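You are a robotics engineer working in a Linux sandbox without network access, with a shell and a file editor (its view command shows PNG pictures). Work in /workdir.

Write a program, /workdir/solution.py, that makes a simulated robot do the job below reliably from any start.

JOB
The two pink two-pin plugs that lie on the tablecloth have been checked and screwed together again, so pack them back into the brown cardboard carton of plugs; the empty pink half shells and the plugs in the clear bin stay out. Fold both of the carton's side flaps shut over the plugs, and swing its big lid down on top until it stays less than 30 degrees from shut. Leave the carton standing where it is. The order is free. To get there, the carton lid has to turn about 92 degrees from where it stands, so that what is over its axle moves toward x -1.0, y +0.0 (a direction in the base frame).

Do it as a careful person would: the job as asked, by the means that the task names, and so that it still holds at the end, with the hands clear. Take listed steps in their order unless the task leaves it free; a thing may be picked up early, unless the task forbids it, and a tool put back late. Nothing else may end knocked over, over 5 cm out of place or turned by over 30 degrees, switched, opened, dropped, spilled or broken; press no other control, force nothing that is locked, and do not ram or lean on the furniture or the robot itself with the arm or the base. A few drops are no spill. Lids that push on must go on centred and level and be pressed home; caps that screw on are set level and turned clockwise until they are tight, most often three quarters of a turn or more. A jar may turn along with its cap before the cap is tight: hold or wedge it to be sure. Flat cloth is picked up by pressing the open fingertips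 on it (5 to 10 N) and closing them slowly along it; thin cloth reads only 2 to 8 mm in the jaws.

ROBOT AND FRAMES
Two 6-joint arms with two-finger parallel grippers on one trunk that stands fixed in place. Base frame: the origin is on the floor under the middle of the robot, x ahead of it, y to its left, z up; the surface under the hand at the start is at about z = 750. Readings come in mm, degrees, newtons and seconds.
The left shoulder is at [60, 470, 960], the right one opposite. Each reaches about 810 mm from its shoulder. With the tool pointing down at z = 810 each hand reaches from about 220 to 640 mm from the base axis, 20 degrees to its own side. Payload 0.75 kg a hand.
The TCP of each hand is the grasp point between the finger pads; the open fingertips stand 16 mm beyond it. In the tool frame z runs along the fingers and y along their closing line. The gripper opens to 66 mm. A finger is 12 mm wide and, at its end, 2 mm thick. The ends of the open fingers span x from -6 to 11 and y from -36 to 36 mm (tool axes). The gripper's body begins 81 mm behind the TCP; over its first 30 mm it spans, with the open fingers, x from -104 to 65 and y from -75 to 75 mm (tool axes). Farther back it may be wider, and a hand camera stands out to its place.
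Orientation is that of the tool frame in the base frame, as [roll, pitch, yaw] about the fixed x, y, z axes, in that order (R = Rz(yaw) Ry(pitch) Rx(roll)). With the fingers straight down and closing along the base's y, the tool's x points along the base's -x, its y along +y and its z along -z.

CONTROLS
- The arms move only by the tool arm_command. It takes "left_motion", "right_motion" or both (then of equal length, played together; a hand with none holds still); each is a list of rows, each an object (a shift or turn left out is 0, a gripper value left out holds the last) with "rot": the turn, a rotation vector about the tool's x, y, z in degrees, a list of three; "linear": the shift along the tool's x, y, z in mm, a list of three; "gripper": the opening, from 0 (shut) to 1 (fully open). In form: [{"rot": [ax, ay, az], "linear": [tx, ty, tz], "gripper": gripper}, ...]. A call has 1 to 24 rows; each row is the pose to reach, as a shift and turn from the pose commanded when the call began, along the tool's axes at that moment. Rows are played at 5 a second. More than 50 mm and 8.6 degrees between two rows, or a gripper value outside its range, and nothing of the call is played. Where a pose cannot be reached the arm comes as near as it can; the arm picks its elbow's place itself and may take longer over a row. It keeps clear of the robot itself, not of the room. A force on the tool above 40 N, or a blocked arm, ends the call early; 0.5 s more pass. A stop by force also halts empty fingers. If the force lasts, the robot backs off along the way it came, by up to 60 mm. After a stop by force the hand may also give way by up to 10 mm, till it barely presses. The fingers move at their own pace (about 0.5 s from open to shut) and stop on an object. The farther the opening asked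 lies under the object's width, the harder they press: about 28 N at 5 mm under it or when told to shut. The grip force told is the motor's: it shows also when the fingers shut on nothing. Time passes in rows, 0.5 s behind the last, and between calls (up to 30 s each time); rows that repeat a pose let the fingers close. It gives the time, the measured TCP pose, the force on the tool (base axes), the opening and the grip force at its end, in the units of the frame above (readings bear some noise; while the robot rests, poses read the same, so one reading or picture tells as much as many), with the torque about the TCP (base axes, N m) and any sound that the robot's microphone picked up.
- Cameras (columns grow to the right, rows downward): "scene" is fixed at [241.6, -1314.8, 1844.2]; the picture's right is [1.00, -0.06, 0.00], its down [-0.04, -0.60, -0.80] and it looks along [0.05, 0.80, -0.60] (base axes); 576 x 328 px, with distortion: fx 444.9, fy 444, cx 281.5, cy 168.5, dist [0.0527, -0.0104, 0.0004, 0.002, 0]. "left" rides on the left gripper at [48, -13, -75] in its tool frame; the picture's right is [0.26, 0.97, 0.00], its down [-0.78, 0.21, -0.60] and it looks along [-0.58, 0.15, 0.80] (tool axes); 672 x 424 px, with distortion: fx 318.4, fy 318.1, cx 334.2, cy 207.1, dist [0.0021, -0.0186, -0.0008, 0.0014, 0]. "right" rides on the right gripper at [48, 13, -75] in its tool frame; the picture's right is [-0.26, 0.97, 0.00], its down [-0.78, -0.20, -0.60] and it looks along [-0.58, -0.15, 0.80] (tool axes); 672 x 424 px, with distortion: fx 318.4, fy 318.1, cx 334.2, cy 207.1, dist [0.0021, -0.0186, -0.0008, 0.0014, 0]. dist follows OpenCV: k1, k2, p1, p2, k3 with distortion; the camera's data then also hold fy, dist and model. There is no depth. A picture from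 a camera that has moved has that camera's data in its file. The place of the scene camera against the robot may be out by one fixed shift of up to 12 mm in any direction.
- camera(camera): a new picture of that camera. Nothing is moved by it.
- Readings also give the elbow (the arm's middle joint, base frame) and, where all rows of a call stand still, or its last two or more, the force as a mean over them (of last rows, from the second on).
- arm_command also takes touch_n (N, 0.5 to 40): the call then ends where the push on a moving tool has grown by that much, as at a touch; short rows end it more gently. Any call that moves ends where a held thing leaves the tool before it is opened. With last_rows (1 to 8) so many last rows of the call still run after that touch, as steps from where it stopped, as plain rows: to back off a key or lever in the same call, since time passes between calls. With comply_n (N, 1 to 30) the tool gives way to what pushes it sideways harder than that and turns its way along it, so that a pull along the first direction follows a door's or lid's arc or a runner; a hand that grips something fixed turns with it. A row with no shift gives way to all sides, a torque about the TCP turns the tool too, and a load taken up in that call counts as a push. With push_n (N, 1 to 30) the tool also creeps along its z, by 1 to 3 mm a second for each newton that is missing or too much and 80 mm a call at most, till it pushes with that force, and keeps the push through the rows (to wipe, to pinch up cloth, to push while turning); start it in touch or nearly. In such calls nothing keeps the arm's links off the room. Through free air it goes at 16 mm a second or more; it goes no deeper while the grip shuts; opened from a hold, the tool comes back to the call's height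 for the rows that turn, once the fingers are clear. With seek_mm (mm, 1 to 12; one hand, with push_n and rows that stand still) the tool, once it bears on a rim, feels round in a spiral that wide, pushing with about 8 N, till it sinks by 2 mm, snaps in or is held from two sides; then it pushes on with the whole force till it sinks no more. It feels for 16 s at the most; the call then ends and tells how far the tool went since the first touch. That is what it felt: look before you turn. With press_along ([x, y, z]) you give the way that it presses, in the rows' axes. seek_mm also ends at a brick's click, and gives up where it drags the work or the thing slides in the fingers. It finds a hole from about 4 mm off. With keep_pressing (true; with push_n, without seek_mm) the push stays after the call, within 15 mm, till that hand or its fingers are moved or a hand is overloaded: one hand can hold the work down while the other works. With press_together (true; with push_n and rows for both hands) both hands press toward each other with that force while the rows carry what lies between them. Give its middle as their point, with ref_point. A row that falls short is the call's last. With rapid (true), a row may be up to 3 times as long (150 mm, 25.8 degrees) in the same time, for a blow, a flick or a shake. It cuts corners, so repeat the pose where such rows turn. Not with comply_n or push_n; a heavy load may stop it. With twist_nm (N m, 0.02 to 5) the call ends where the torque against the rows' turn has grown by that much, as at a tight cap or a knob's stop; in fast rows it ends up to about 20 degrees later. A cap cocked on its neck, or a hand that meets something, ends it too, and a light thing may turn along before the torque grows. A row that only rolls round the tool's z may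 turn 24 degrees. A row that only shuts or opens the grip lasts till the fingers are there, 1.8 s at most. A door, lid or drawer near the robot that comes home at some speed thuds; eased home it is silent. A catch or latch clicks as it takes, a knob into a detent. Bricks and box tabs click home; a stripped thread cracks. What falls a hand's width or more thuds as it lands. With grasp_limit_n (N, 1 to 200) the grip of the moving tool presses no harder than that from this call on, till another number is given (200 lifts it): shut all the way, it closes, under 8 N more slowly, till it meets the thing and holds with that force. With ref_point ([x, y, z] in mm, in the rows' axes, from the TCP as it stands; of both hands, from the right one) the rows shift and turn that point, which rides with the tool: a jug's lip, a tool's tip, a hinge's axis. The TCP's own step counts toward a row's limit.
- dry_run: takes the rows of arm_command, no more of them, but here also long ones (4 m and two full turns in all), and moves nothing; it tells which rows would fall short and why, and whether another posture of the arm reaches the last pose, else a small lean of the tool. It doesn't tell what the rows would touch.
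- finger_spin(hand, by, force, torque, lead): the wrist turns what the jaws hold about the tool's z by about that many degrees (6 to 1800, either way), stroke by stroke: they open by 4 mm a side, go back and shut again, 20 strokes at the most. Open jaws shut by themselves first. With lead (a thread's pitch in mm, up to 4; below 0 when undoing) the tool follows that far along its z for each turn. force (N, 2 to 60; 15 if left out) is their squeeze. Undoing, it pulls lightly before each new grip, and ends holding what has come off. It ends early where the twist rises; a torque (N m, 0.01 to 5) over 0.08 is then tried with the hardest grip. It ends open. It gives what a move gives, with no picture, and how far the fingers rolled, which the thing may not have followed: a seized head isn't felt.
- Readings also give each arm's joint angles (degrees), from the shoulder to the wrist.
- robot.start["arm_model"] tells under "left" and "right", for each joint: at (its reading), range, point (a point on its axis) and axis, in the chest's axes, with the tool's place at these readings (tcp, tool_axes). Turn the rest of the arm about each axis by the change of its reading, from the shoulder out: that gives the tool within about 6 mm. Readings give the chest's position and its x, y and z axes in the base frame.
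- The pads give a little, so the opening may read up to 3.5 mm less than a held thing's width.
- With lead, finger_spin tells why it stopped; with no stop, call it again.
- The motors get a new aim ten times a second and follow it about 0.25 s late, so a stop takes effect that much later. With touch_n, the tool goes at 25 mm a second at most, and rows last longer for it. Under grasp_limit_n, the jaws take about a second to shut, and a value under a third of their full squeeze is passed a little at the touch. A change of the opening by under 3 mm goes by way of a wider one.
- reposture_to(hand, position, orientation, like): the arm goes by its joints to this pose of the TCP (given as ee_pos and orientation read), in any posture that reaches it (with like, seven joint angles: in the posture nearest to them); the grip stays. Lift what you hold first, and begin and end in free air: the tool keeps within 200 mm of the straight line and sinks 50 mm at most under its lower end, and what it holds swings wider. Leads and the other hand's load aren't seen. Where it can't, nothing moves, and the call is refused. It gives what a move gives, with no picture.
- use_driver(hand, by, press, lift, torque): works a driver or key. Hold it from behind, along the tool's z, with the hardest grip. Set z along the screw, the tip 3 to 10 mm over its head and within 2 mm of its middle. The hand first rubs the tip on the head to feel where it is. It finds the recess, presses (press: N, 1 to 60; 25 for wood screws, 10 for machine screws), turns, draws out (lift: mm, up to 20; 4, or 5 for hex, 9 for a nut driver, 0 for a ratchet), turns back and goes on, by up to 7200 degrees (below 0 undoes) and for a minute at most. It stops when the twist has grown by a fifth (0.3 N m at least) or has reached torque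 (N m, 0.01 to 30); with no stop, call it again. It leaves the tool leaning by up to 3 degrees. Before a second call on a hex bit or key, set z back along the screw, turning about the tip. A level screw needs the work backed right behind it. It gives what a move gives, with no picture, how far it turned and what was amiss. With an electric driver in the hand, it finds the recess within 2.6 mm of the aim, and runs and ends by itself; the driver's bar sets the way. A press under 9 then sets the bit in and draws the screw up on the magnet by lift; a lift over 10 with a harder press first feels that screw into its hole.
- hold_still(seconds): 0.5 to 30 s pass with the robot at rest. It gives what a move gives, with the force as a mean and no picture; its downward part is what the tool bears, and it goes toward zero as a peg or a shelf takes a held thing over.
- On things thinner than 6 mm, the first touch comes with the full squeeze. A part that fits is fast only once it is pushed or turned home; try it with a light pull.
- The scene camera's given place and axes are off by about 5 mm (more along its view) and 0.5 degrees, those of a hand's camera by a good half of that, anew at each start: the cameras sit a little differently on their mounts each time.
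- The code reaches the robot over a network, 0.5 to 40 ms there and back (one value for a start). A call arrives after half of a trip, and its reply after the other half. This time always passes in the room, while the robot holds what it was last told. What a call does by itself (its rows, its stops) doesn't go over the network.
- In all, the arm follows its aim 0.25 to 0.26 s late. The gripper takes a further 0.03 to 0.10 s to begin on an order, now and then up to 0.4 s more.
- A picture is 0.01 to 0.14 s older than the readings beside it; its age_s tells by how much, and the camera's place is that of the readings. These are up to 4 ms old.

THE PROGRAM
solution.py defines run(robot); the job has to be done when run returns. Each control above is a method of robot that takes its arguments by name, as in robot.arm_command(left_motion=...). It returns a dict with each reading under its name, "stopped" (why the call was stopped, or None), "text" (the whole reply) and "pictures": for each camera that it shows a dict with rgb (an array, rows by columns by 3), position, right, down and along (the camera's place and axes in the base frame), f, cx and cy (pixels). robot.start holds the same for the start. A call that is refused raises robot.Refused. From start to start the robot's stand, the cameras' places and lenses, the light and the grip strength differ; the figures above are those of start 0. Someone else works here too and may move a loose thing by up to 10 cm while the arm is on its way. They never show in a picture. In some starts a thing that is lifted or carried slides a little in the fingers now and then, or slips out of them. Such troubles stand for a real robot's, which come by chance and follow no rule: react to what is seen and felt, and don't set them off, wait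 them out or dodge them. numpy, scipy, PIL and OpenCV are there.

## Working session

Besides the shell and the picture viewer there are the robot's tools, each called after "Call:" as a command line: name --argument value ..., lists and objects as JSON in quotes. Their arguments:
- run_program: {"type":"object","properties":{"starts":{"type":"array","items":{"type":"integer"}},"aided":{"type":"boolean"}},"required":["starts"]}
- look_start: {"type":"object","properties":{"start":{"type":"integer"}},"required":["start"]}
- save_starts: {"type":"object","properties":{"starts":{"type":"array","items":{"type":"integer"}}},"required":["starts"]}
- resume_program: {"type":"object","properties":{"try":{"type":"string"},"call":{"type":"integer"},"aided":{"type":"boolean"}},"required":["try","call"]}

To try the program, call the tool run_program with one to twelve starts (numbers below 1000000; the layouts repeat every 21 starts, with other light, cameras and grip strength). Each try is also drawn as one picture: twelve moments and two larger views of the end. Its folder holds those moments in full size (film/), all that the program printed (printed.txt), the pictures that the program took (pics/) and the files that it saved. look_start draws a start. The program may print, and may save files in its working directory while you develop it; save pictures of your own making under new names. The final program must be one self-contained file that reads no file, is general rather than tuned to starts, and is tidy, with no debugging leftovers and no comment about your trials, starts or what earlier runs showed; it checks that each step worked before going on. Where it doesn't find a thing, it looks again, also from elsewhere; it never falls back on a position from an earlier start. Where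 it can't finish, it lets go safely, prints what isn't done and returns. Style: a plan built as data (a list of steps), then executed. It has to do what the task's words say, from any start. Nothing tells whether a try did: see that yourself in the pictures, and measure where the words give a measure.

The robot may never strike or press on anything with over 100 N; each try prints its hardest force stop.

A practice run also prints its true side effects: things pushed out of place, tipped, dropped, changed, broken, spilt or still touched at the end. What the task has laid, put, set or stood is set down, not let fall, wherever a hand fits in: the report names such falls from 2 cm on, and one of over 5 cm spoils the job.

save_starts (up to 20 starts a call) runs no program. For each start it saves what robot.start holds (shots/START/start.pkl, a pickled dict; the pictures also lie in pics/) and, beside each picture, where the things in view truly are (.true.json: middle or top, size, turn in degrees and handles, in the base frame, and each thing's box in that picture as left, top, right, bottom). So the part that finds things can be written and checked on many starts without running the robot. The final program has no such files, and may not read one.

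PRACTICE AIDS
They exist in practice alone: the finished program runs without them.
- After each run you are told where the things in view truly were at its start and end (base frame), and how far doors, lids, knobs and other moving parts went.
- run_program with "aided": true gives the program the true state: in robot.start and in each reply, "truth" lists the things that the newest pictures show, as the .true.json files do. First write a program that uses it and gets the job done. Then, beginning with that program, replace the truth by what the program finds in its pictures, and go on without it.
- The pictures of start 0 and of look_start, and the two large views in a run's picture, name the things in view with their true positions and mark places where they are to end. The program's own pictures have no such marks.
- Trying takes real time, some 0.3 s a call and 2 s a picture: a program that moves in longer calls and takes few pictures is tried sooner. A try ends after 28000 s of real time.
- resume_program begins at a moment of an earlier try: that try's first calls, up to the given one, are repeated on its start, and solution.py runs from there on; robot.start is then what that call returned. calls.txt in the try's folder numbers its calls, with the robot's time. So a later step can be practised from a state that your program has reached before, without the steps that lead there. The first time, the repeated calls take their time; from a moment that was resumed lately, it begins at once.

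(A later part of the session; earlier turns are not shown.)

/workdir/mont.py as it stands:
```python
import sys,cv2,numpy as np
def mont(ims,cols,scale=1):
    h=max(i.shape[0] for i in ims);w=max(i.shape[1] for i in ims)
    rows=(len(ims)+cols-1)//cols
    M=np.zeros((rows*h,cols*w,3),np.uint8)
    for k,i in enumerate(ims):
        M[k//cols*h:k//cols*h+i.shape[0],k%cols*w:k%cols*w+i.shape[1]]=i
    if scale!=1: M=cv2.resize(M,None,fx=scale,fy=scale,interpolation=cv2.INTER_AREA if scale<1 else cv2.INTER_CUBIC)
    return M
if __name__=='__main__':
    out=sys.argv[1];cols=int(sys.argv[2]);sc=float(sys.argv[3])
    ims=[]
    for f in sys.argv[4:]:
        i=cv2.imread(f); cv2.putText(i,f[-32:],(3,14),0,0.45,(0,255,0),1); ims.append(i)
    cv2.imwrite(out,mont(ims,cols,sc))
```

View /workdir/v/a.png

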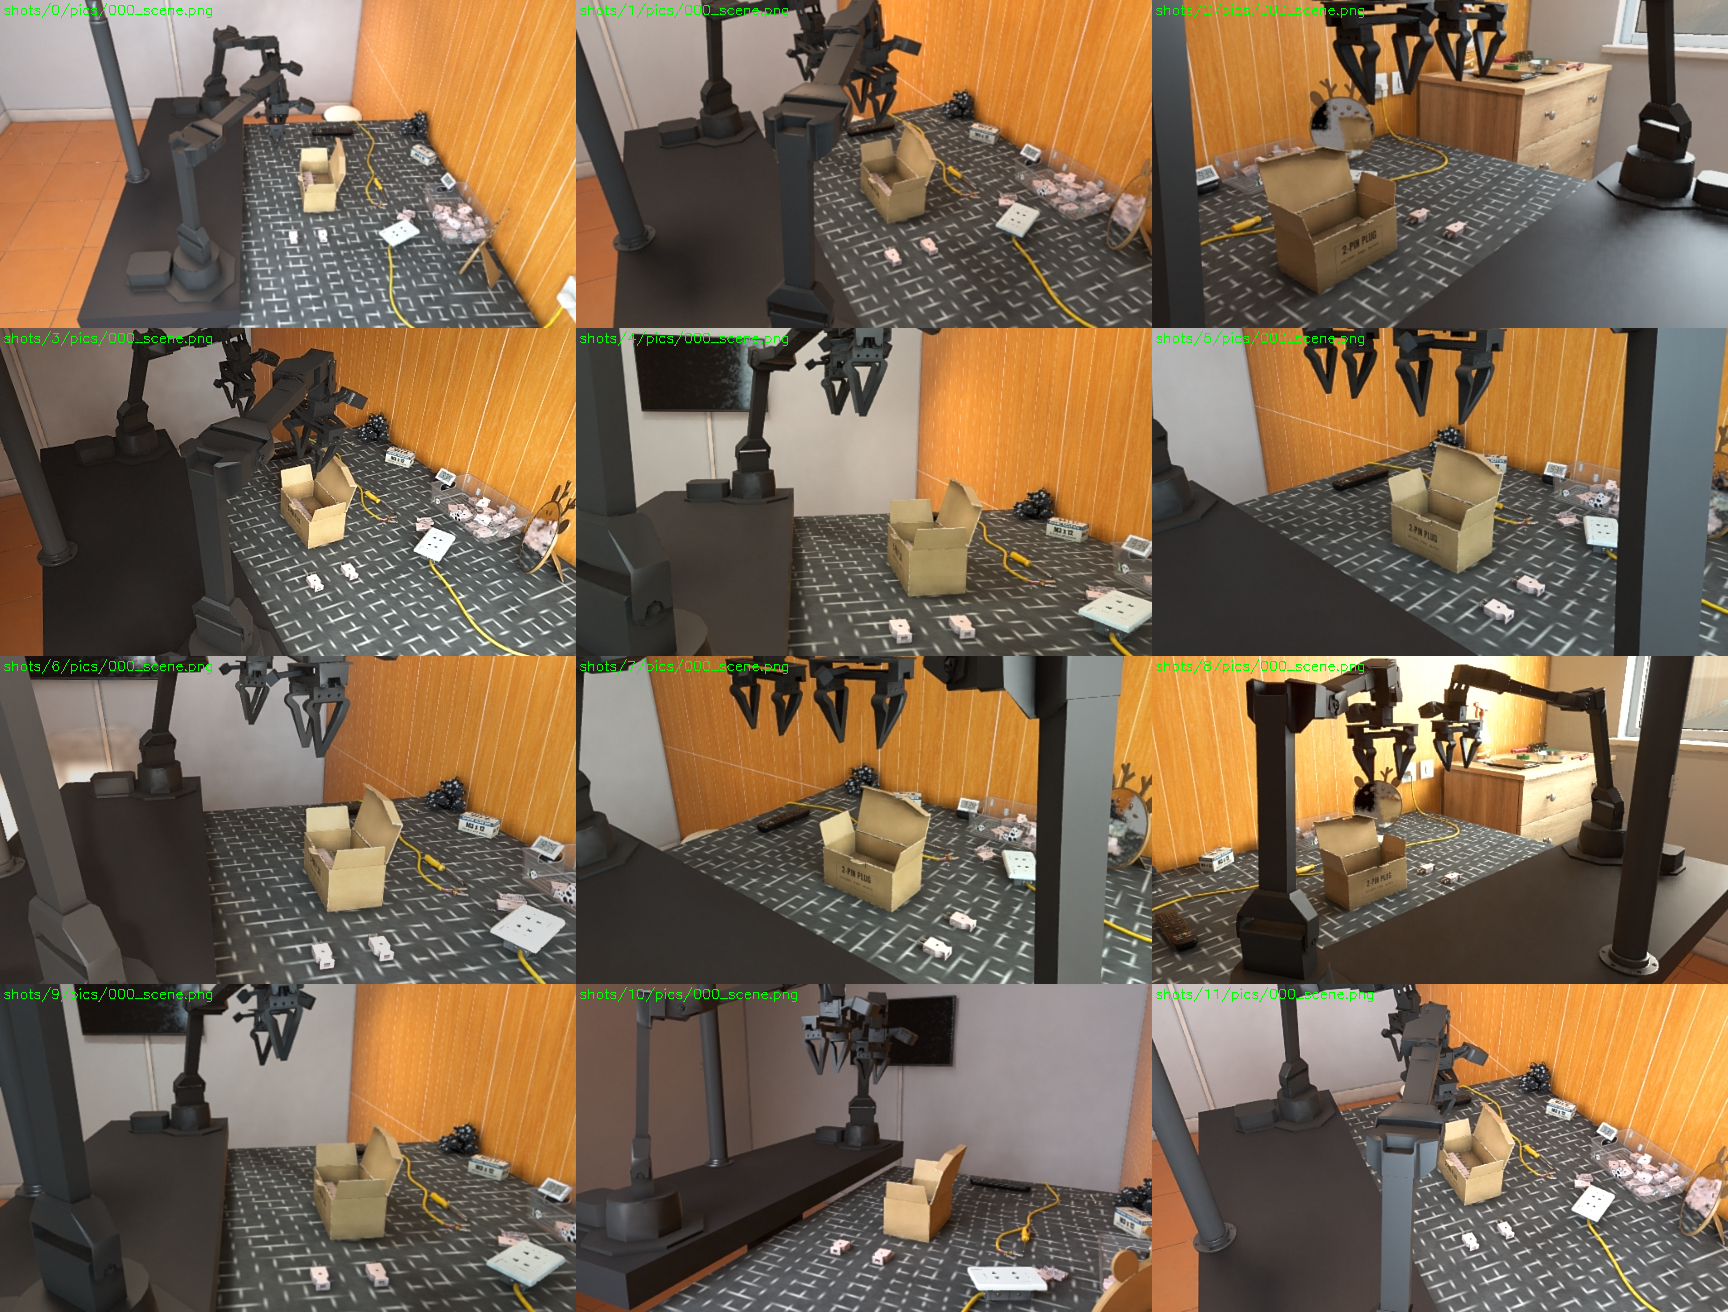

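View /workdir/v/b.png

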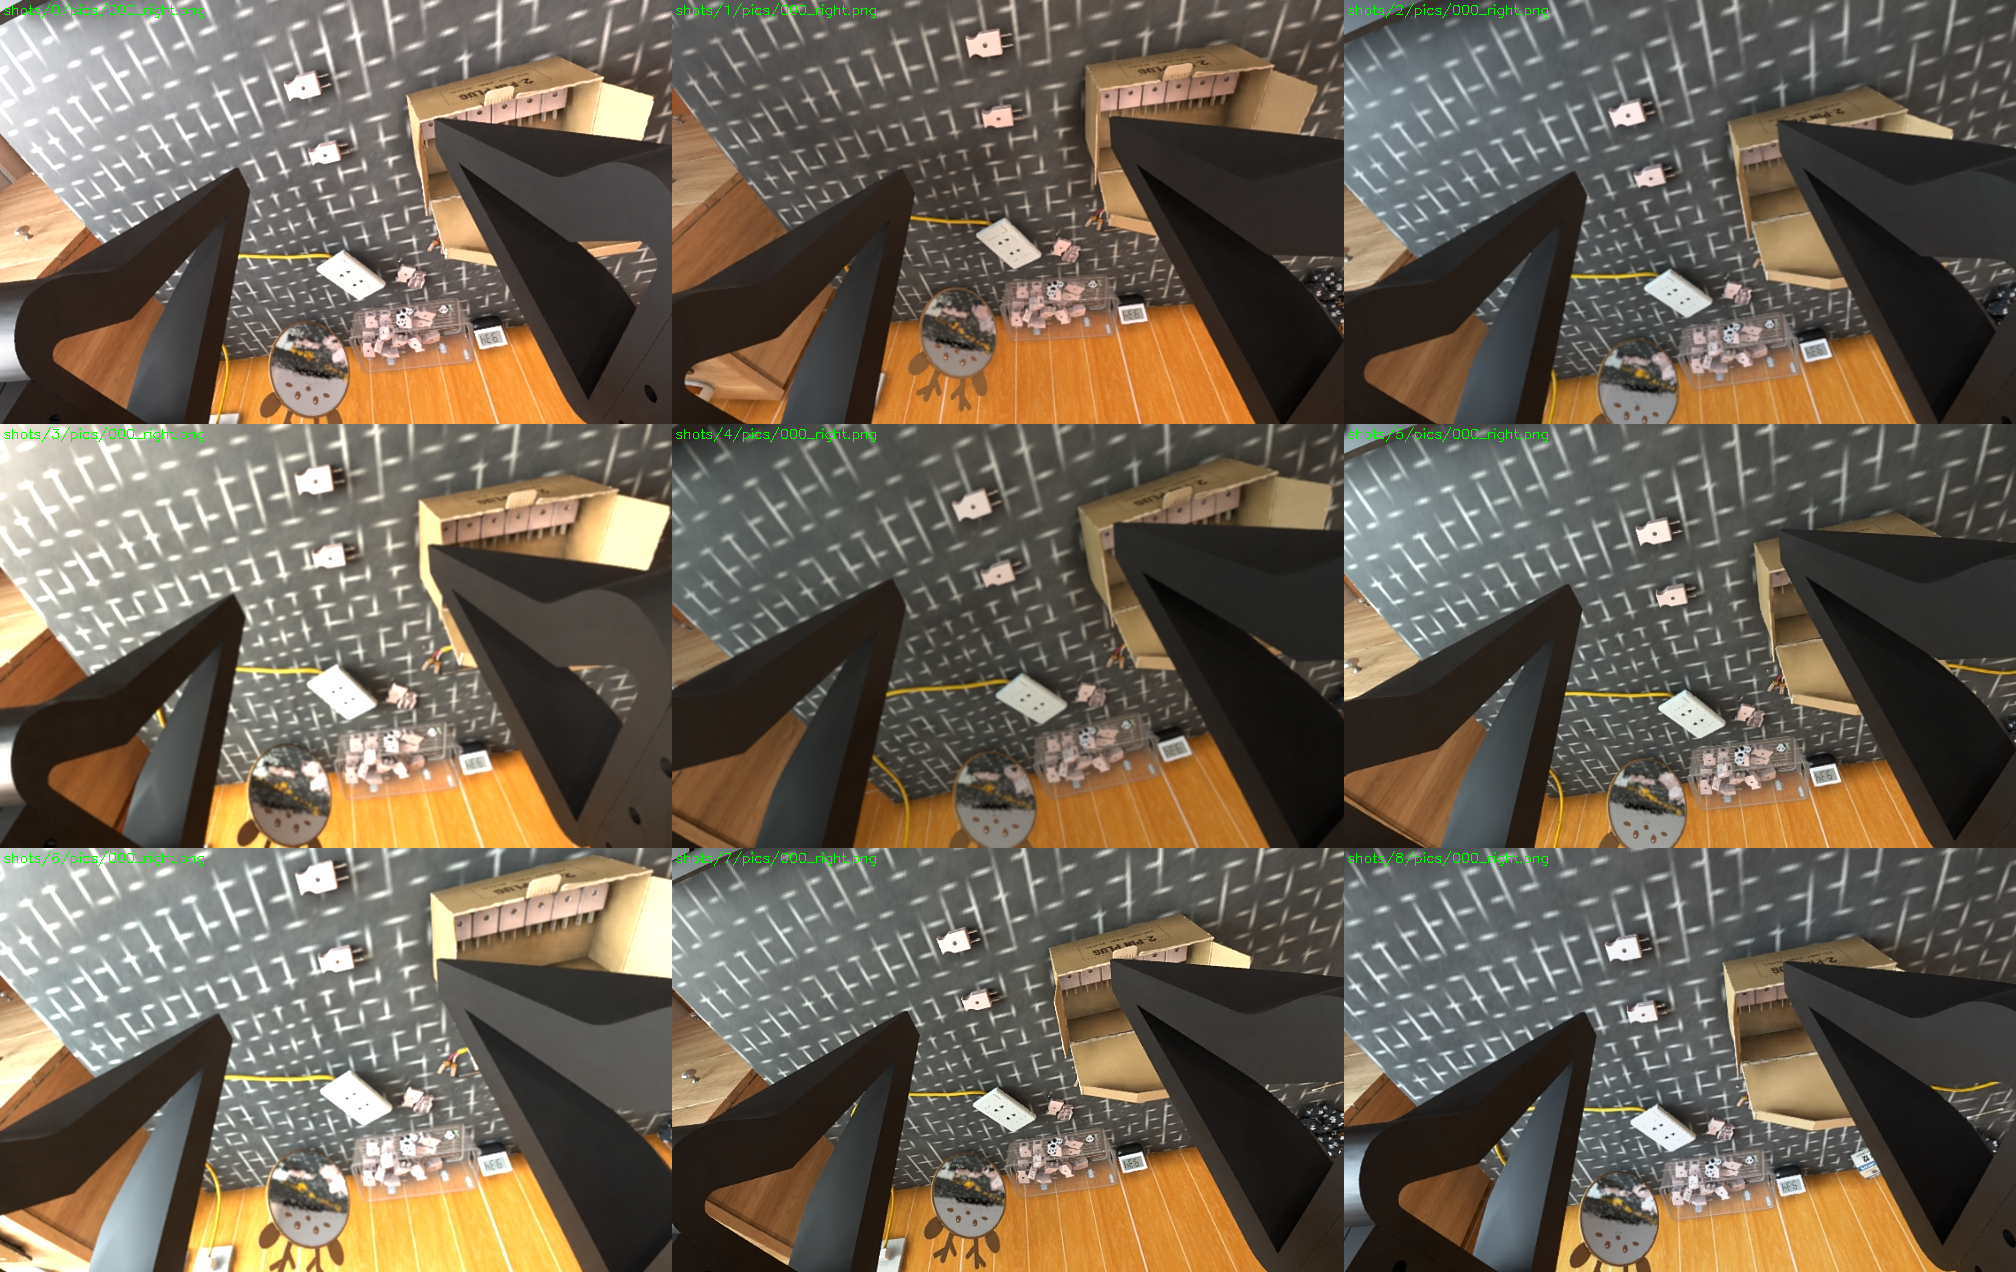

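```bash
cd /workdir; cat > lib0.py <<'E'
import numpy as np, pickle
from scipy.spatial.transform import Rotation as Rot
np.set_printoptions(precision=1,suppress=True,linewidth=200)
def rpy(a): return Rot.from_euler('xyz',a,degrees=True).as_matrix()
def rv(v): return Rot.from_rotvec(np.array(v,float),degrees=True).as_matrix()
DOWN=rpy([180,0,180])
def ori(yaw=0,pitch=0,roll=0):
    # pitch>0: fingers point toward -x (to the robot); roll>0: fingers point toward +y
    return rv([roll,0,0])@rv([0,pitch,0])@rv([0,0,yaw])@DOWN
class Dev:
    def __init__(s,robot):
        s.r=robot; s.last=robot.start; s.log=[]
        s.cmd={h:(np.array(s.last[h+'_ee_pos'],float),rpy(s.last[h+'_orientation'])) for h in('left','right')}
        s.n=0
    def pose(s,h): return np.array(s.last[h+'_ee_pos'],float),rpy(s.last[h+'_orientation'])
    def path(s,h,pts,step,rstep):
        p0,R0=s.cmd[h]; out=[]
        for p,R in pts:
            p=np.array(p,float); R=R0 if R is None else R
            w=Rot.from_matrix(R0.T@R).as_rotvec(degrees=True)
            n=max(1,int(np.ceil(max(np.linalg.norm(p-p0)/step,np.linalg.norm(w)/rstep))))
            for k in range(1,n+1): out.append((p0+(p-p0)*k/n,R0@rv(w*k/n)))
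            p0,R0=p,R
        return out
    def go(s,step=30,rstep=7,hold=0,grip=None,quiet=False,full=False,**kw):
        paths={h:s.path(h,kw.pop(h),step,rstep) for h in('left','right') if h in kw}
        n=max(len(p) for p in paths.values())+hold
        for h in paths: paths[h]+= [paths[h][-1]]*(n-len(paths[h]))
        for a in range(0,n,24):
            args={}
            for h,pa in paths.items():
                p0,R0=s.cmd[h]; rows=[]
                for p,R in pa[a:a+24]:
                    row={'linear':(R0.T@(p-p0)).tolist(),'rot':Rot.from_matrix(R0.T@R).as_rotvec(degrees=True).tolist()}
                    if grip is not None: row['gripper']=grip
                    rows.append(row)
                args[h+'_motion']=rows
            s.last=s.r.arm_command(**args,**kw); s.n+=1
            for h,pa in paths.items(): s.cmd[h]=pa[a:a+24][-1]
            if full: print(s.last['text'],list(s.last['pictures']))
            if s.last['stopped']:
                print('STOP',s.last['stopped'])
                for h in paths: s.cmd[h]=s.pose(h)
                break
        if not quiet:
            for h in paths:
                p,R=s.pose(h)
                print(s.n,'t',s.last['clock'],h,'cmd',s.cmd[h][0],'err',p-s.cmd[h][0],Rot.from_matrix(R@s.cmd[h][1].T).as_rotvec(degrees=True),'F',s.last[h+'_force'],'gap',s.last[h+'_finger_gap'],'J',s.last[h+'_joint angles'])
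            s.truth(s.last)
        return s.last
    def truth(s,r):
        t=r.get('truth')
        if t:
            if isinstance(t,dict): t=t.get('things',t)
            print('    truth',{x['name']:x['now'] for x in t if 'now' in x},[(x['name'][:9],x.get('centre',x.get('top')),x['yaw'],x.get('tilt')) for x in t if x['name'] in('plug carton','plug cover')])
    def pic(s,c,tag=''):
        r=s.r.camera(camera=c); s.n+=1
        s.log.append((tag,c,r)); s.truth(r); return r
    def save(s,name='log.pkl'): pickle.dump(s.log,open(name,'wb'))
E
cat > e1.py <<'E'
def run(robot):
    d=Dev(robot)
    print(type(robot.start['truth']), str(robot.start['truth'])[:300])
    d.go(left=[([300,300,1050],ori())],right=[([350,0,1000],ori(0,20))],hold=1,full=True)
    r=d.pic('right'); print(r['text'], r.keys())
    d.go(right=[([400,0,980],ori(0,30))],hold=1); d.pic('right')
    d.go(right=[([330,0,950],ori(0,0))],hold=1); d.pic('right')
    d.go(right=[([330,0,950],ori(0,0))],hold=3,grip=0); d.pic('right')
    d.go(right=[([440,-130,960],ori(90,0))],hold=1,grip=1); d.pic('right')
    d.go(right=[([440,-180,900],ori(90,0))],hold=1,grip=1); d.pic('right'); d.pic('scene')
    d.go(right=[([450,-222,820],ori(90,0))],hold=1,grip=1); d.pic('right')
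    d.go(right=[([450,-222,790],ori(90,0))],hold=1,grip=1); d.pic('right'); d.pic('scene')
    d.go(right=[([450,-222,790],ori(90,0))],hold=3,grip=0); d.pic('right'); d.pic('scene')
    d.go(left=[([440,200,930],ori(-90,0))],hold=1,grip=1); d.pic('left'); d.pic('scene')
    d.save()
E
cat lib0.py e1.py > solution.py
```

```text
(no output)
```

Call:
run_program --starts '[4]' --aided true

```text
start 4: the program ran to its end; ended at 19 s after 24 calls; force stops 0; side effects: none; picture: runs/003_start4/film.png
truly, at the start (base frame, mm): upper-row plug middle [450.0, -222.0, 754.0], turned 0.0 degrees; upper-row plug middle [350.0, -222.0, 754.0], turned 0.0 degrees; narrow carton flap middle [454.0, -97.0, 863.0], turned to 103.2 degrees (shut 0.0, open 120.0); wide carton flap middle [453.0, 99.0, 868.0], turned to 105.4 degrees (shut 0.0, open 120.0); carton lid middle [528.0, 2.0, 900.0], turned to 106.6 degrees (shut 0.0, open 150.0); carton lock tab middle [391.0, -9.0, 843.0], turned to 165.1 degrees (shut 0.0, open 120.0); new pink plug middle [429.0, 68.0, 795.0], turned -90.0 degrees; new pink plug middle [429.0, 40.0, 795.0], turned -90.0 degrees; new pink plug middle [429.0, 12.0, 795.0], turned -90.0 degrees; plug cover middle [350.0, -222.0, 762.0], turned 0.0 degrees; new pink plug middle [430.0, -16.0, 795.0], turned -90.0 degrees; new pink plug middle [430.0, -74.0, 795.0], turned -90.0 degrees; plug pin middle [344.0, -199.0, 757.0], turned 0.0 degrees; plug pin middle [356.0, -199.0, 757.0], turned 0.0 degrees; new pink plug middle [430.0, -45.0, 795.0], turned -90.0 degrees; cardboard divider middle [453.0, -1.0, 786.0], turned -90.0 degrees
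truly, at the end (base frame, mm): upper-row plug middle [450.0, -222.0, 754.0], turned 0.0 degrees; upper-row plug middle [350.0, -222.0, 754.0], turned 0.0 degrees; narrow carton flap middle [454.0, -97.0, 863.0], turned to 103.2 degrees (shut 0.0, open 120.0); wide carton flap middle [453.0, 99.0, 868.0], turned to 105.4 degrees (shut 0.0, open 120.0); carton lid middle [528.0, 2.0, 900.0], turned to 106.6 degrees (shut 0.0, open 150.0); plug cover middle [450.0, -222.0, 762.0], turned 0.0 degrees; case screw middle [450.0, -220.0, 758.0], turned 0.0 degrees; plug cover middle [350.0, -222.0, 762.0], turned 0.0 degrees; case screw middle [350.0, -220.0, 758.0], turned 0.0 degrees; plug pin middle [356.0, -199.0, 757.0], turned 0.0 degrees; plug pin middle [344.0, -199.0, 757.0], turned 0.0 degrees; new pink plug middle [430.0, -74.0, 795.0], turned -90.0 degrees; carton lock tab middle [391.0, -9.0, 843.0], turned to 165.1 degrees (shut 0.0, open 120.0); new pink plug middle [430.0, -45.0, 795.0], turned -90.0 degrees; new pink plug middle [429.0, 12.0, 795.0], turned -90.0 degrees; cardboard divider middle [453.0, -1.0, 786.0], turned -90.0 degrees
truly, parts that move: narrow carton flap turns from 0 (shut) to 120 (open) degrees: 103.2 at the start, 103.2 to 103.2 on the way, 103.2 at the end; wide carton flap turns from 0 (shut) to 120 (open) degrees: 105.4 at the start, 105.4 to 105.4 on the way, 105.4 at the end; carton lid turns from 0 (shut) to 150 (open) degrees: 106.6 at the start, 106.6 to 106.6 on the way, 106.6 at the end; carton lock tab turns from 0 (shut) to 120 (open) degrees: 165.1 at the start, 165.1 to 165.1 on the way, 165.1 at the end
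 103.2, 'wide carton flap': 105.4, 'carton lid': 106.6, 'carton lock tab': 165.1} [('plug cove', [450.0, -222.0, 762.0], 0.0, 0), ('plug cove', [350.0, -222.0, 762.0], 0.0, 0)]
16 t 13.7 right cmd [ 450. -222.  790.] err [-13.9 -33.2  61.2] [  0.4 -13.8   0.2] F [1.9, 2.4, 6.6] gap 65.7 J [33.0, 18.5, 0.0, 108.4, -10.8, 41.7, -49.8]
    truth {'narrow carton flap': 103.2, 'wide carton flap': 105.4, 'carton lid': 106.6, 'carton lock tab': 165.1} [('plug cove', [450.0, -222.0, 762.0], 0.0, 0), ('plug cove', [350.0, -222.0, 762.0], 0.0, 0)]
    truth {'narrow carton flap': 103.2, 'wide carton flap': 105.4, 'carton lid': 106.6, 'carton lock tab': 165.1} [('plug cove', [450.0, -222.0, 762.0], 0.0, 0), ('plug cove', [350.0, -222.0, 762.0], 0.0, 0)]
    truth {'narrow carton flap': 103.2, 'wide carton flap': 105.4, 'carton lid': 106.6, 'carton lock tab': 165.1} [('plug cove', [450.0, -222.0, 762.0], 0.0, 0), ('plug cove', [350.0, -222.0, 762.0], 0.0, 0)]
19 t 15.5 right cmd [ 450. -222.  790.] err [-12.8 -34.2  60. ] [  0.3 -14.1   0.3] F [1.1, -0.1, 3.5] gap 0.0 J [32.9, 18.6, 0.0, 108.6, -11.2, 41.2, -49.7]
    truth {'narrow carton flap': 103.2, 'wide carton flap': 105.4, 'carton lid': 106.6, 'carton lock tab': 165.1} [('plug cove', [450.0, -222.0, 762.0], 0.0, 0), ('plug cove', [350.0, -222.0, 762.0], 0.0, 0)]
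    truth {'narrow carton flap': 103.2, 'wide carton flap': 105.4, 'carton lid': 106.6, 'carton lock tab': 165.1} [('plug cove', [450.0, -222.0, 762.0], 0.0, 0), ('plug cove', [350.0, -222.0, 762.0], 0.0, 0)]
    truth {'narrow carton flap': 103.2, 'wide carton flap': 105.4, 'carton lid': 106.6, 'carton lock tab': 165.1} [('plug cove', [450.0, -222.0, 762.0], 0.0, 0), ('plug cove', [350.0, -222.0, 762.0], 0.0, 0)]
22 t 18.9 left cmd [440. 200. 930.] err [ -6.8 -27.2   8.5] [-0.2  0.4  0.3] F [-14.1, 10.7, -2.1] gap 66.3 J [38.4, 26.0, 0.0, 76.6, 0.4, 77.6, -51.5]
    truth {'narrow carton flap': 103.2, 'wide carton flap': 105.4, 'carton lid': 106.6} [('plug cove', [450.0, -222.0, 762.0], 0.0, 0), ('plug cove', [350.0, -222.0, 762.0], 0.0, 0)]
    truth {'narrow carton flap': 103.2, 'wide carton flap': 105.4, 'carton lid': 106.6, 'carton lock tab': 165.1} [('plug cove', [450.0, -222.0, 762.0], 0.0, 0), ('plug cove', [350.0, -222.0, 762.0], 0.0, 0)]
    truth {'narrow carton flap': 103.2, 'wide carton flap': 105.4, 'carton lid': 106.6, 'carton lock tab': 165.1} [('plug cove', [450.0, -222.0, 762.0], 0.0, 0), ('plug cove', [350.0, -222.0, 762.0], 0.0, 0)]
```

```bash
cd /workdir; ls runs/003_start4 runs/003_start4/pics; grep -v '    truth' runs/003_start4/printed.txt | cut -c1-400; cat runs/003_start4/calls.txt | cut -c1-200 | head -8
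```

```text
runs/003_start4:
calls.txt
film
film.png
log.pkl
pics
printed.txt
solution.py

runs/003_start4/pics:
000_left.json
000_left.png
000_right.json
000_right.png
000_scene.json
000_scene.png
002_right.json
002_right.png
004_right.json
004_right.png
006_right.json
006_right.png
009_right.json
009_right.png
011_right.json
011_right.png
013_right.json
013_right.png
014_scene.json
014_scene.png
016_right.json
016_right.png
018_right.json
018_right.png
019_scene.json
019_scene.png
021_right.json
021_right.png
022_scene.json
022_scene.png
024_left.json
024_left.png
025_scene.json
025_scene.png
<class 'list'> [{'name': 'upper-row plug', 'centre': [450.0, -222.0, 754.0], 'size': [28.0, 43.0, 8.0], 'yaw': 0.0, 'tilt': 0, 'foot_top_z': [750.0, 758.0]}, {'name': 'upper-row plug', 'centre': [350.0, -222.0, 754.0], 'size': [28.0, 43.0, 8.0], 'yaw': 0.0, 'tilt': 0, 'foot_top_z': [750.0, 758.0]}, {'name': 'narro
clock: 2.0
left_ee_pos: [298.6, 271.2, 1053.7]
left_orientation: [179.5, -0.9, -179.9]
left_force: [9.4, -10.0, 5.7]
left_torque: [0.28, 0.26, 0.04]
left_finger_gap: 66.3
left_grip_force: 0.1
left_joint angles: [39.7, -8.5, 0.0, 100.8, 0.3, 88.7, 39.7]
left_elbow: [74.6, 461.3, 1266.6]
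right_ee_pos: [342.4, -34.1, 1024.8]
right_orientation: [179.4, -15.3, -179.9]
right_force: [-5.4, -5.6, -0.2]
right_torque: [0.31, -0.27, -0.09]
right_finger_gap: 66.0
right_grip_force: 0.1
right_joint angles: [52.3, 52.6, 0.0, 13.3, 14.8, 122.3, 59.2]
right_elbow: [227.2, -250.8, 1095.8]
right hand out of reach, approached as far as the arm can: row 7 (row 7: joint 5 at its end (1 is at the shoulder); short by 14.0 mm and 1.0 degrees)
left joints allow a turn about the tool's z of: [210.0, -130.0]
right joints allow a turn about the tool's z of: [110.0, -230.0]
chest position: [-0.1, -0.1, 960.1]
chest axes: [[1.0, 0.0, 0.0], [0.0, 1.0, 0.0], [0.0, 0.0, 1.0]] []
1 t 2.0 left cmd [ 300.  300. 1050.] err [ -1.4 -28.8   3.7] [0.5 0.9 0.1] F [9.4, -10.0, 5.7] gap 66.3 J [39.7, -8.5, 0.0, 100.8, 0.3, 88.7, 39.7]
1 t 2.0 right cmd [ 350.    0. 1000.] err [ -7.6 -34.1  24.8] [ 0.6 -4.7 -0.1] F [-5.4, -5.6, -0.2] gap 66.0 J [52.3, 52.6, 0.0, 13.3, 14.8, 122.3, 59.2]
taken dict_keys(['stopped', 'text', 'taken', 'truth', 'pictures'])
3 t 2.8 right cmd [400.   0. 980.] err [-58.  -34.5  40.4] [ -0.1 -14.1   0.1] F [-3.9, -3.9, 0.4] gap 66.0 J [52.3, 53.2, 0.0, 13.0, 14.9, 122.8, 59.3]
5 t 4.6 right cmd [330.   0. 950.] err [-47.5 -35.7   9.8] [ -1.4 -13.    0.2] F [8.9, 20.2, 1.9] gap 66.0 J [68.0, 24.5, 0.0, 75.8, -12.9, 76.4, 70.4]
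7 t 6.4 right cmd [330.   0. 950.] err [-48.1 -35.5  10. ] [ -1.4 -13.1   0.2] F [5.5, 12.9, -1.4] gap 0.0 J [68.1, 24.5, 0.0, 75.9, -13.0, 76.3, 70.5]
9 t 9.8 right cmd [ 440. -130.  960.] err [-52.6 -34.3  38.3] [ -0.9 -12.8   0. ] F [8.3, 8.7, -0.4] gap 65.7 J [47.5, 12.4, 0.0, 86.6, -10.6, 73.2, -40.2]
11 t 11.2 right cmd [ 440. -180.  900.] err [-39.4 -35.3  41.9] [ -0.9 -12.5  -0. ] F [12.3, 11.9, 0.5] gap 65.7 J [40.9, 10.6, 0.0, 100.4, -10.2, 60.6, -44.8]
14 t 12.8 right cmd [ 450. -222.  820.] err [-20.2 -34.2  59.8] [  0.5 -13.8  -0.3] F [2.4, 2.2, 7.0] gap 65.7 J [33.4, 14.6, 0.0, 108.0, -10.1, 46.1, -50.1]
16 t 13.7 right cmd [ 450. -222.  790.] err [-13.9 -33.2  61.2] [  0.4 -13.8   0.2] F [1.9, 2.4, 6.6] gap 65.7 J [33.0, 18.5, 0.0, 108.4, -10.8, 41.7, -49.8]
19 t 15.5 right cmd [ 450. -222.  790.] err [-12.8 -34.2  60. ] [  0.3 -14.1   0.3] F [1.1, -0.1, 3.5] gap 0.0 J [32.9, 18.6, 0.0, 108.6, -11.2, 41.2, -49.7]
22 t 18.9 left cmd [440. 200. 930.] err [ -6.8 -27.2   8.5] [-0.2  0.4  0.3] F [-14.1, 10.7, -2.1] gap 66.3 J [38.4, 26.0, 0.0, 76.6, 0.4, 77.6, -51.5]
1 2.0 s arm_command
2 2.0 s camera
3 2.8 s arm_command
4 2.8 s camera
5 4.6 s arm_command
6 4.7 s camera
7 6.4 s arm_command
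8 6.4 s camera
```

View /workdir/runs/003_start4/film.png

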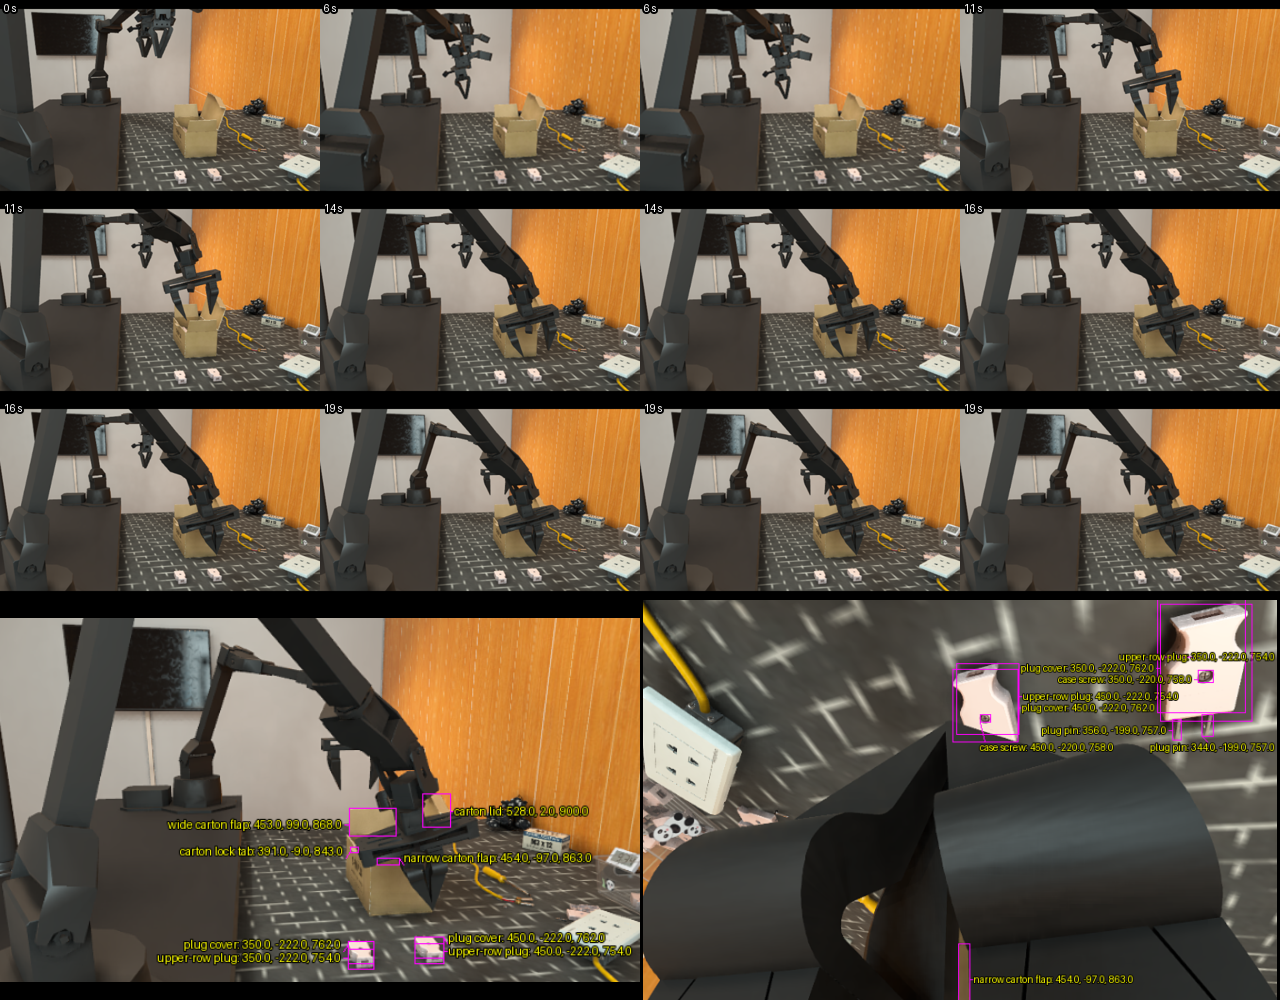

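```bash
cd /workdir; python3 - <<'E'
import cv2,numpy as np
from mont import mont
def crop(f,x0,y0,x1,y1,s,g=0.6):
    i=cv2.imread(f)[y0:y1,x0:x1]; i=(255*(i/255.)**g).astype(np.uint8)
    return cv2.resize(i,None,fx=s,fy=s,interpolation=cv2.INTER_CUBIC)
ims=[crop('shots/8/pics/000_scene.png',170,0,370,140,3.5),crop('runs/003_start4/pics/025_scene.png',230,60,430,280,3),crop('shots/10/pics/000_scene.png',200,0,380,120,3.5),crop('shots/3/pics/000_scene.png',200,0,400,150,3.5)]
cv2.imwrite('v/a.png',mont(ims,2))
E
python3 mont.py v/b.png 2 1 runs/003_start4/pics/{002_right,011_right,013_right,024_left}.png
```

```text
(no output)
```

View /workdir/v/a.png

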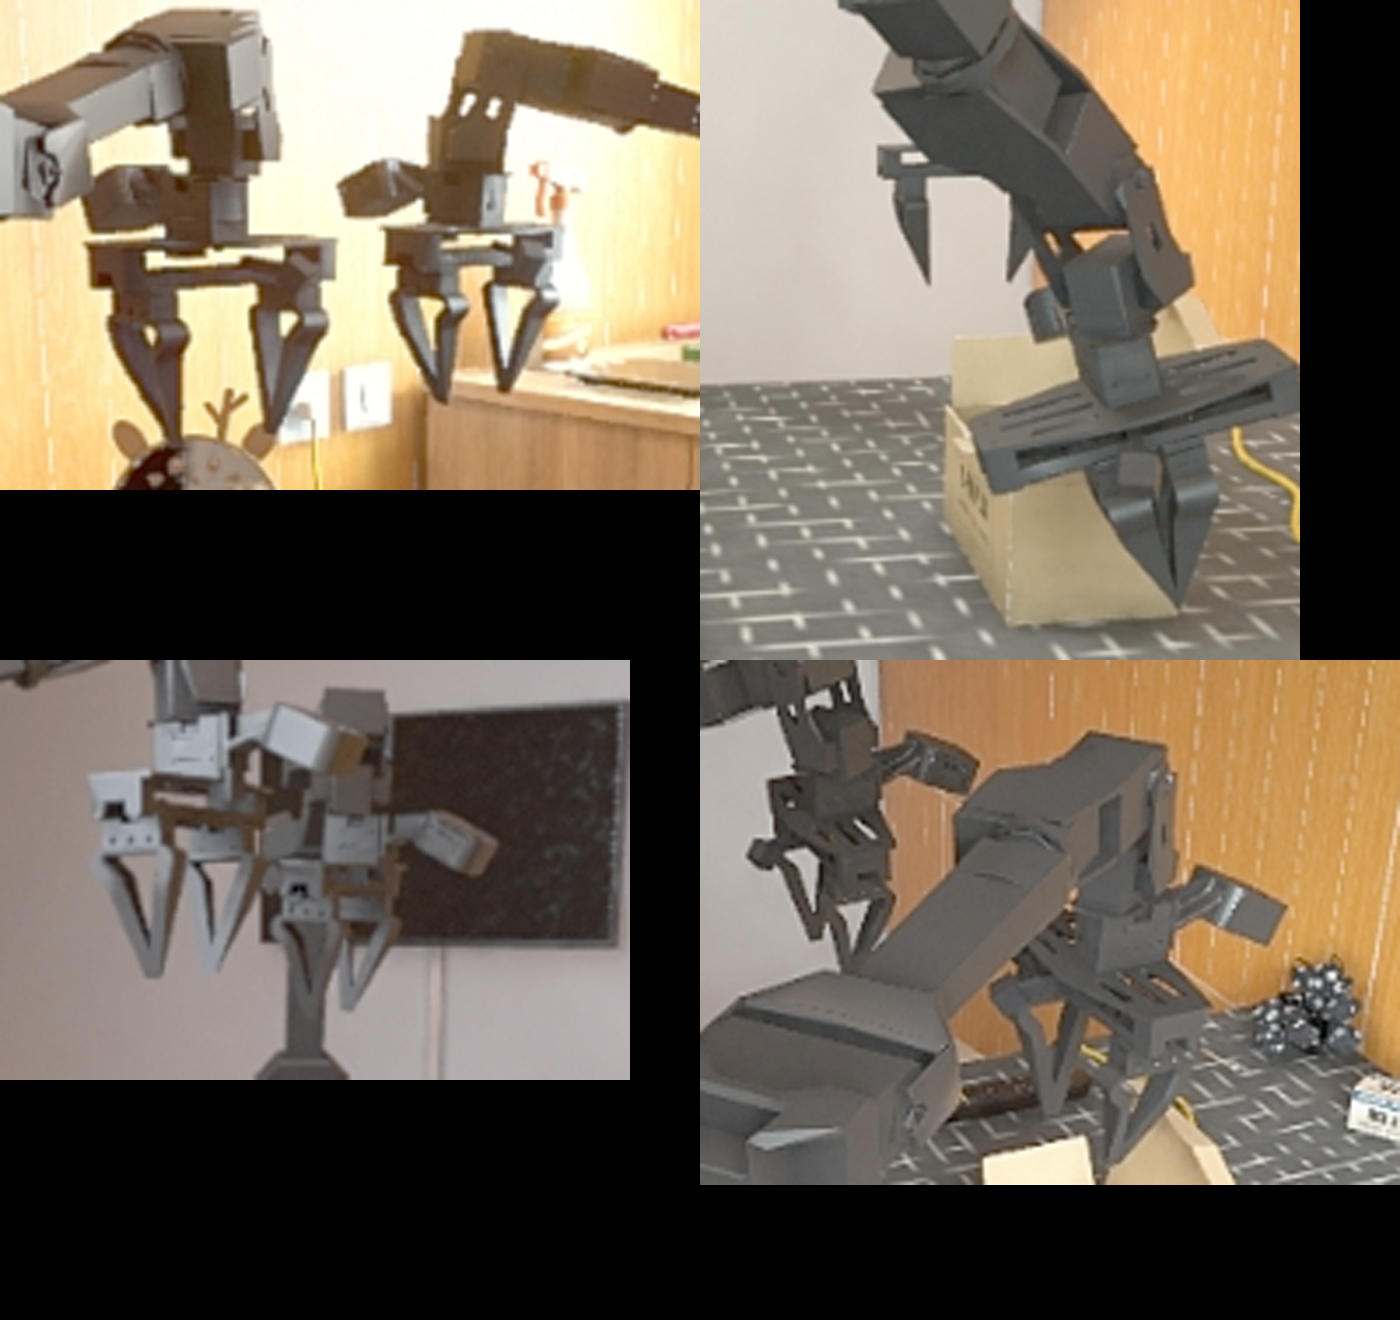

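View /workdir/v/b.png

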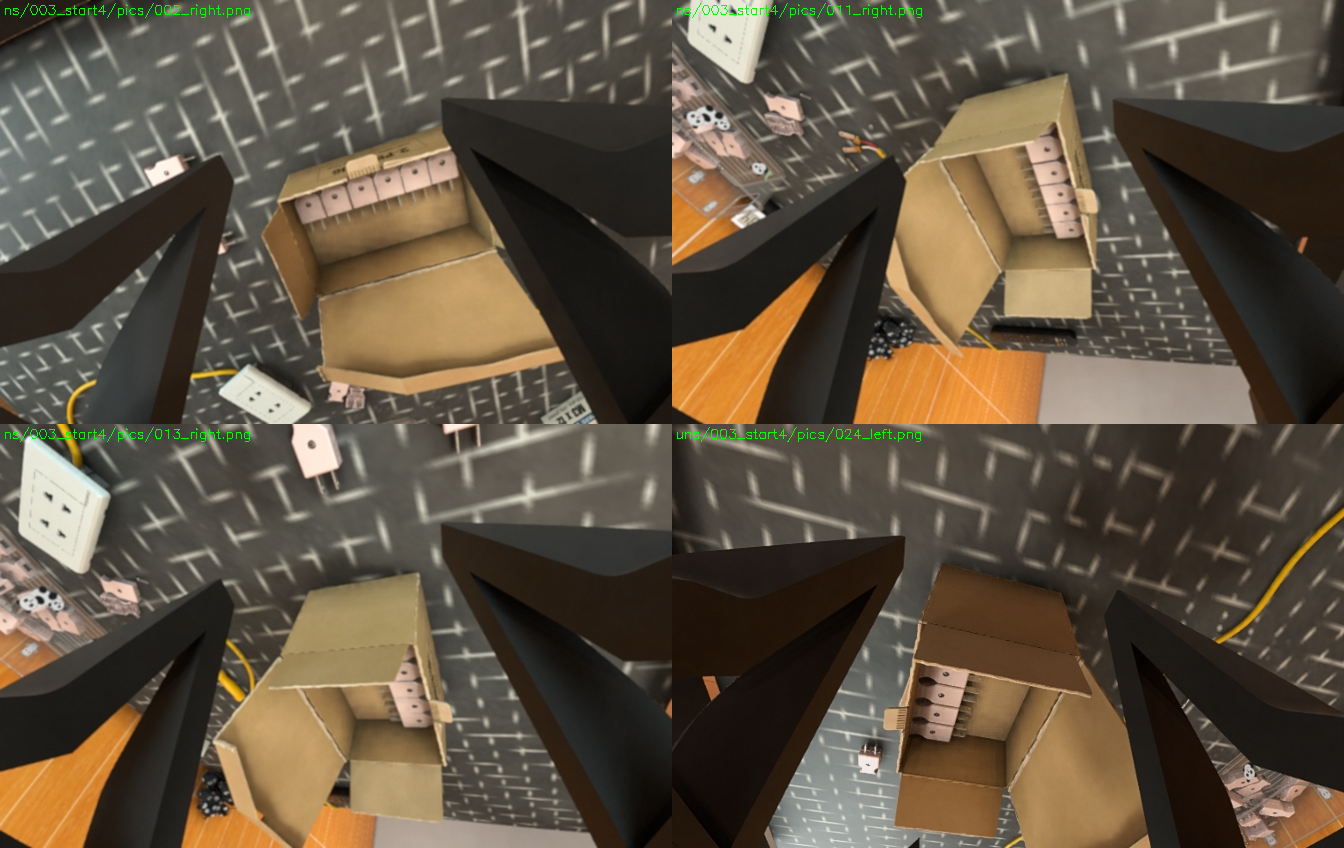

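```bash
cd /workdir; cat > viz.py <<'E'
import numpy as np,cv2,pickle,json
from scipy.spatial.transform import Rotation as Rot
from mont import mont
np.set_printoptions(precision=1,suppress=True,linewidth=200)
def camR(c): 
    R=np.array([c['right'],c['down'],c['along']],float).T
    u,_,vt=np.linalg.svd(R); return u@vt
def proj(c,P,R=None,t=None):
    R=camR(c) if R is None else R; t=np.array(c['position']) if t is None else t
    q=(np.atleast_2d(P)-t)@R; x=q[:,0]/q[:,2]; y=q[:,1]/q[:,2]
    k1,k2,p1,p2,k3=c['dist']; r2=x*x+y*y; s=1+k1*r2+k2*r2*r2+k3*r2**3
    return np.c_[c['f']*(x*s+2*p1*x*y+p2*(r2+2*x*x))+c['cx'],c['fy']*(y*s+p1*(r2+2*y*y)+2*p2*x*y)+c['cy']]
def carton_lines(y0,an=103.2,aw=105.4,al=106.6):
    L=[];x0,x1,h=398,510,92.5
    for z in(750,842): L.append([(x0,-h,z),(x1,-h,z),(x1,h,z),(x0,h,z),(x0,-h,z)])
    for x in(x0,x1):
        for y in(-h,h): L.append([(x,y,750),(x,y,842)])
    for s,a,l in((-1,an,43),(1,aw,54)):
        a=np.radians(a);y=s*(91.5-l*np.cos(a));z=842+l*np.sin(a)
        L.append([(401,s*91.5,842),(401,y,z),(507,y,z),(507,s*91.5,842)])
    a=np.radians(al);x=510-110*np.cos(a);z=843+110*np.sin(a)
    L.append([(510,-h,843),(x,-h,z),(x,h,z),(510,h,843)])
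    return [np.array(l,float)+[0,y0,0] for l in L]
def draw(c,lines,R=None,t=None,col=(0,255,0),im=None,s=1):
    if im is None:
        im=c['rgb'][:,:,::-1].copy()
        if s!=1: im=cv2.resize(im,None,fx=s,fy=s,interpolation=cv2.INTER_CUBIC)
    for l in lines:
        l=np.concatenate([np.linspace(a,b,8) for a,b in zip(l[:-1],l[1:])])
        u=(proj(c,l,R,t)+.5)*s-.5
        if np.abs(u).max()<5000: cv2.polylines(im,[np.round(u*16).astype(np.int32)],False,col,1,cv2.LINE_AA,4)
    return im
E
python3 - <<'E'
from viz import *
log=pickle.load(open('runs/003_start4/log.pkl','rb'))
print([(i,l[1]) for i,l in enumerate(log)])
ims=[draw(log[i][2]['pictures'][log[i][1]],carton_lines(0)) for i in (0,4,5,12)]
for s in (0,3):
    st=pickle.load(open(f'shots/{s}/start.pkl','rb'))
    ims.append(draw(st['pictures']['right'],carton_lines(-50)))
cv2.imwrite('v/a.png',mont(ims,2))
E
```

```text
[(0, 'right'), (1, 'right'), (2, 'right'), (3, 'right'), (4, 'right'), (5, 'right'), (6, 'scene'), (7, 'right'), (8, 'right'), (9, 'scene'), (10, 'right'), (11, 'scene'), (12, 'left'), (13, 'scene')]
```

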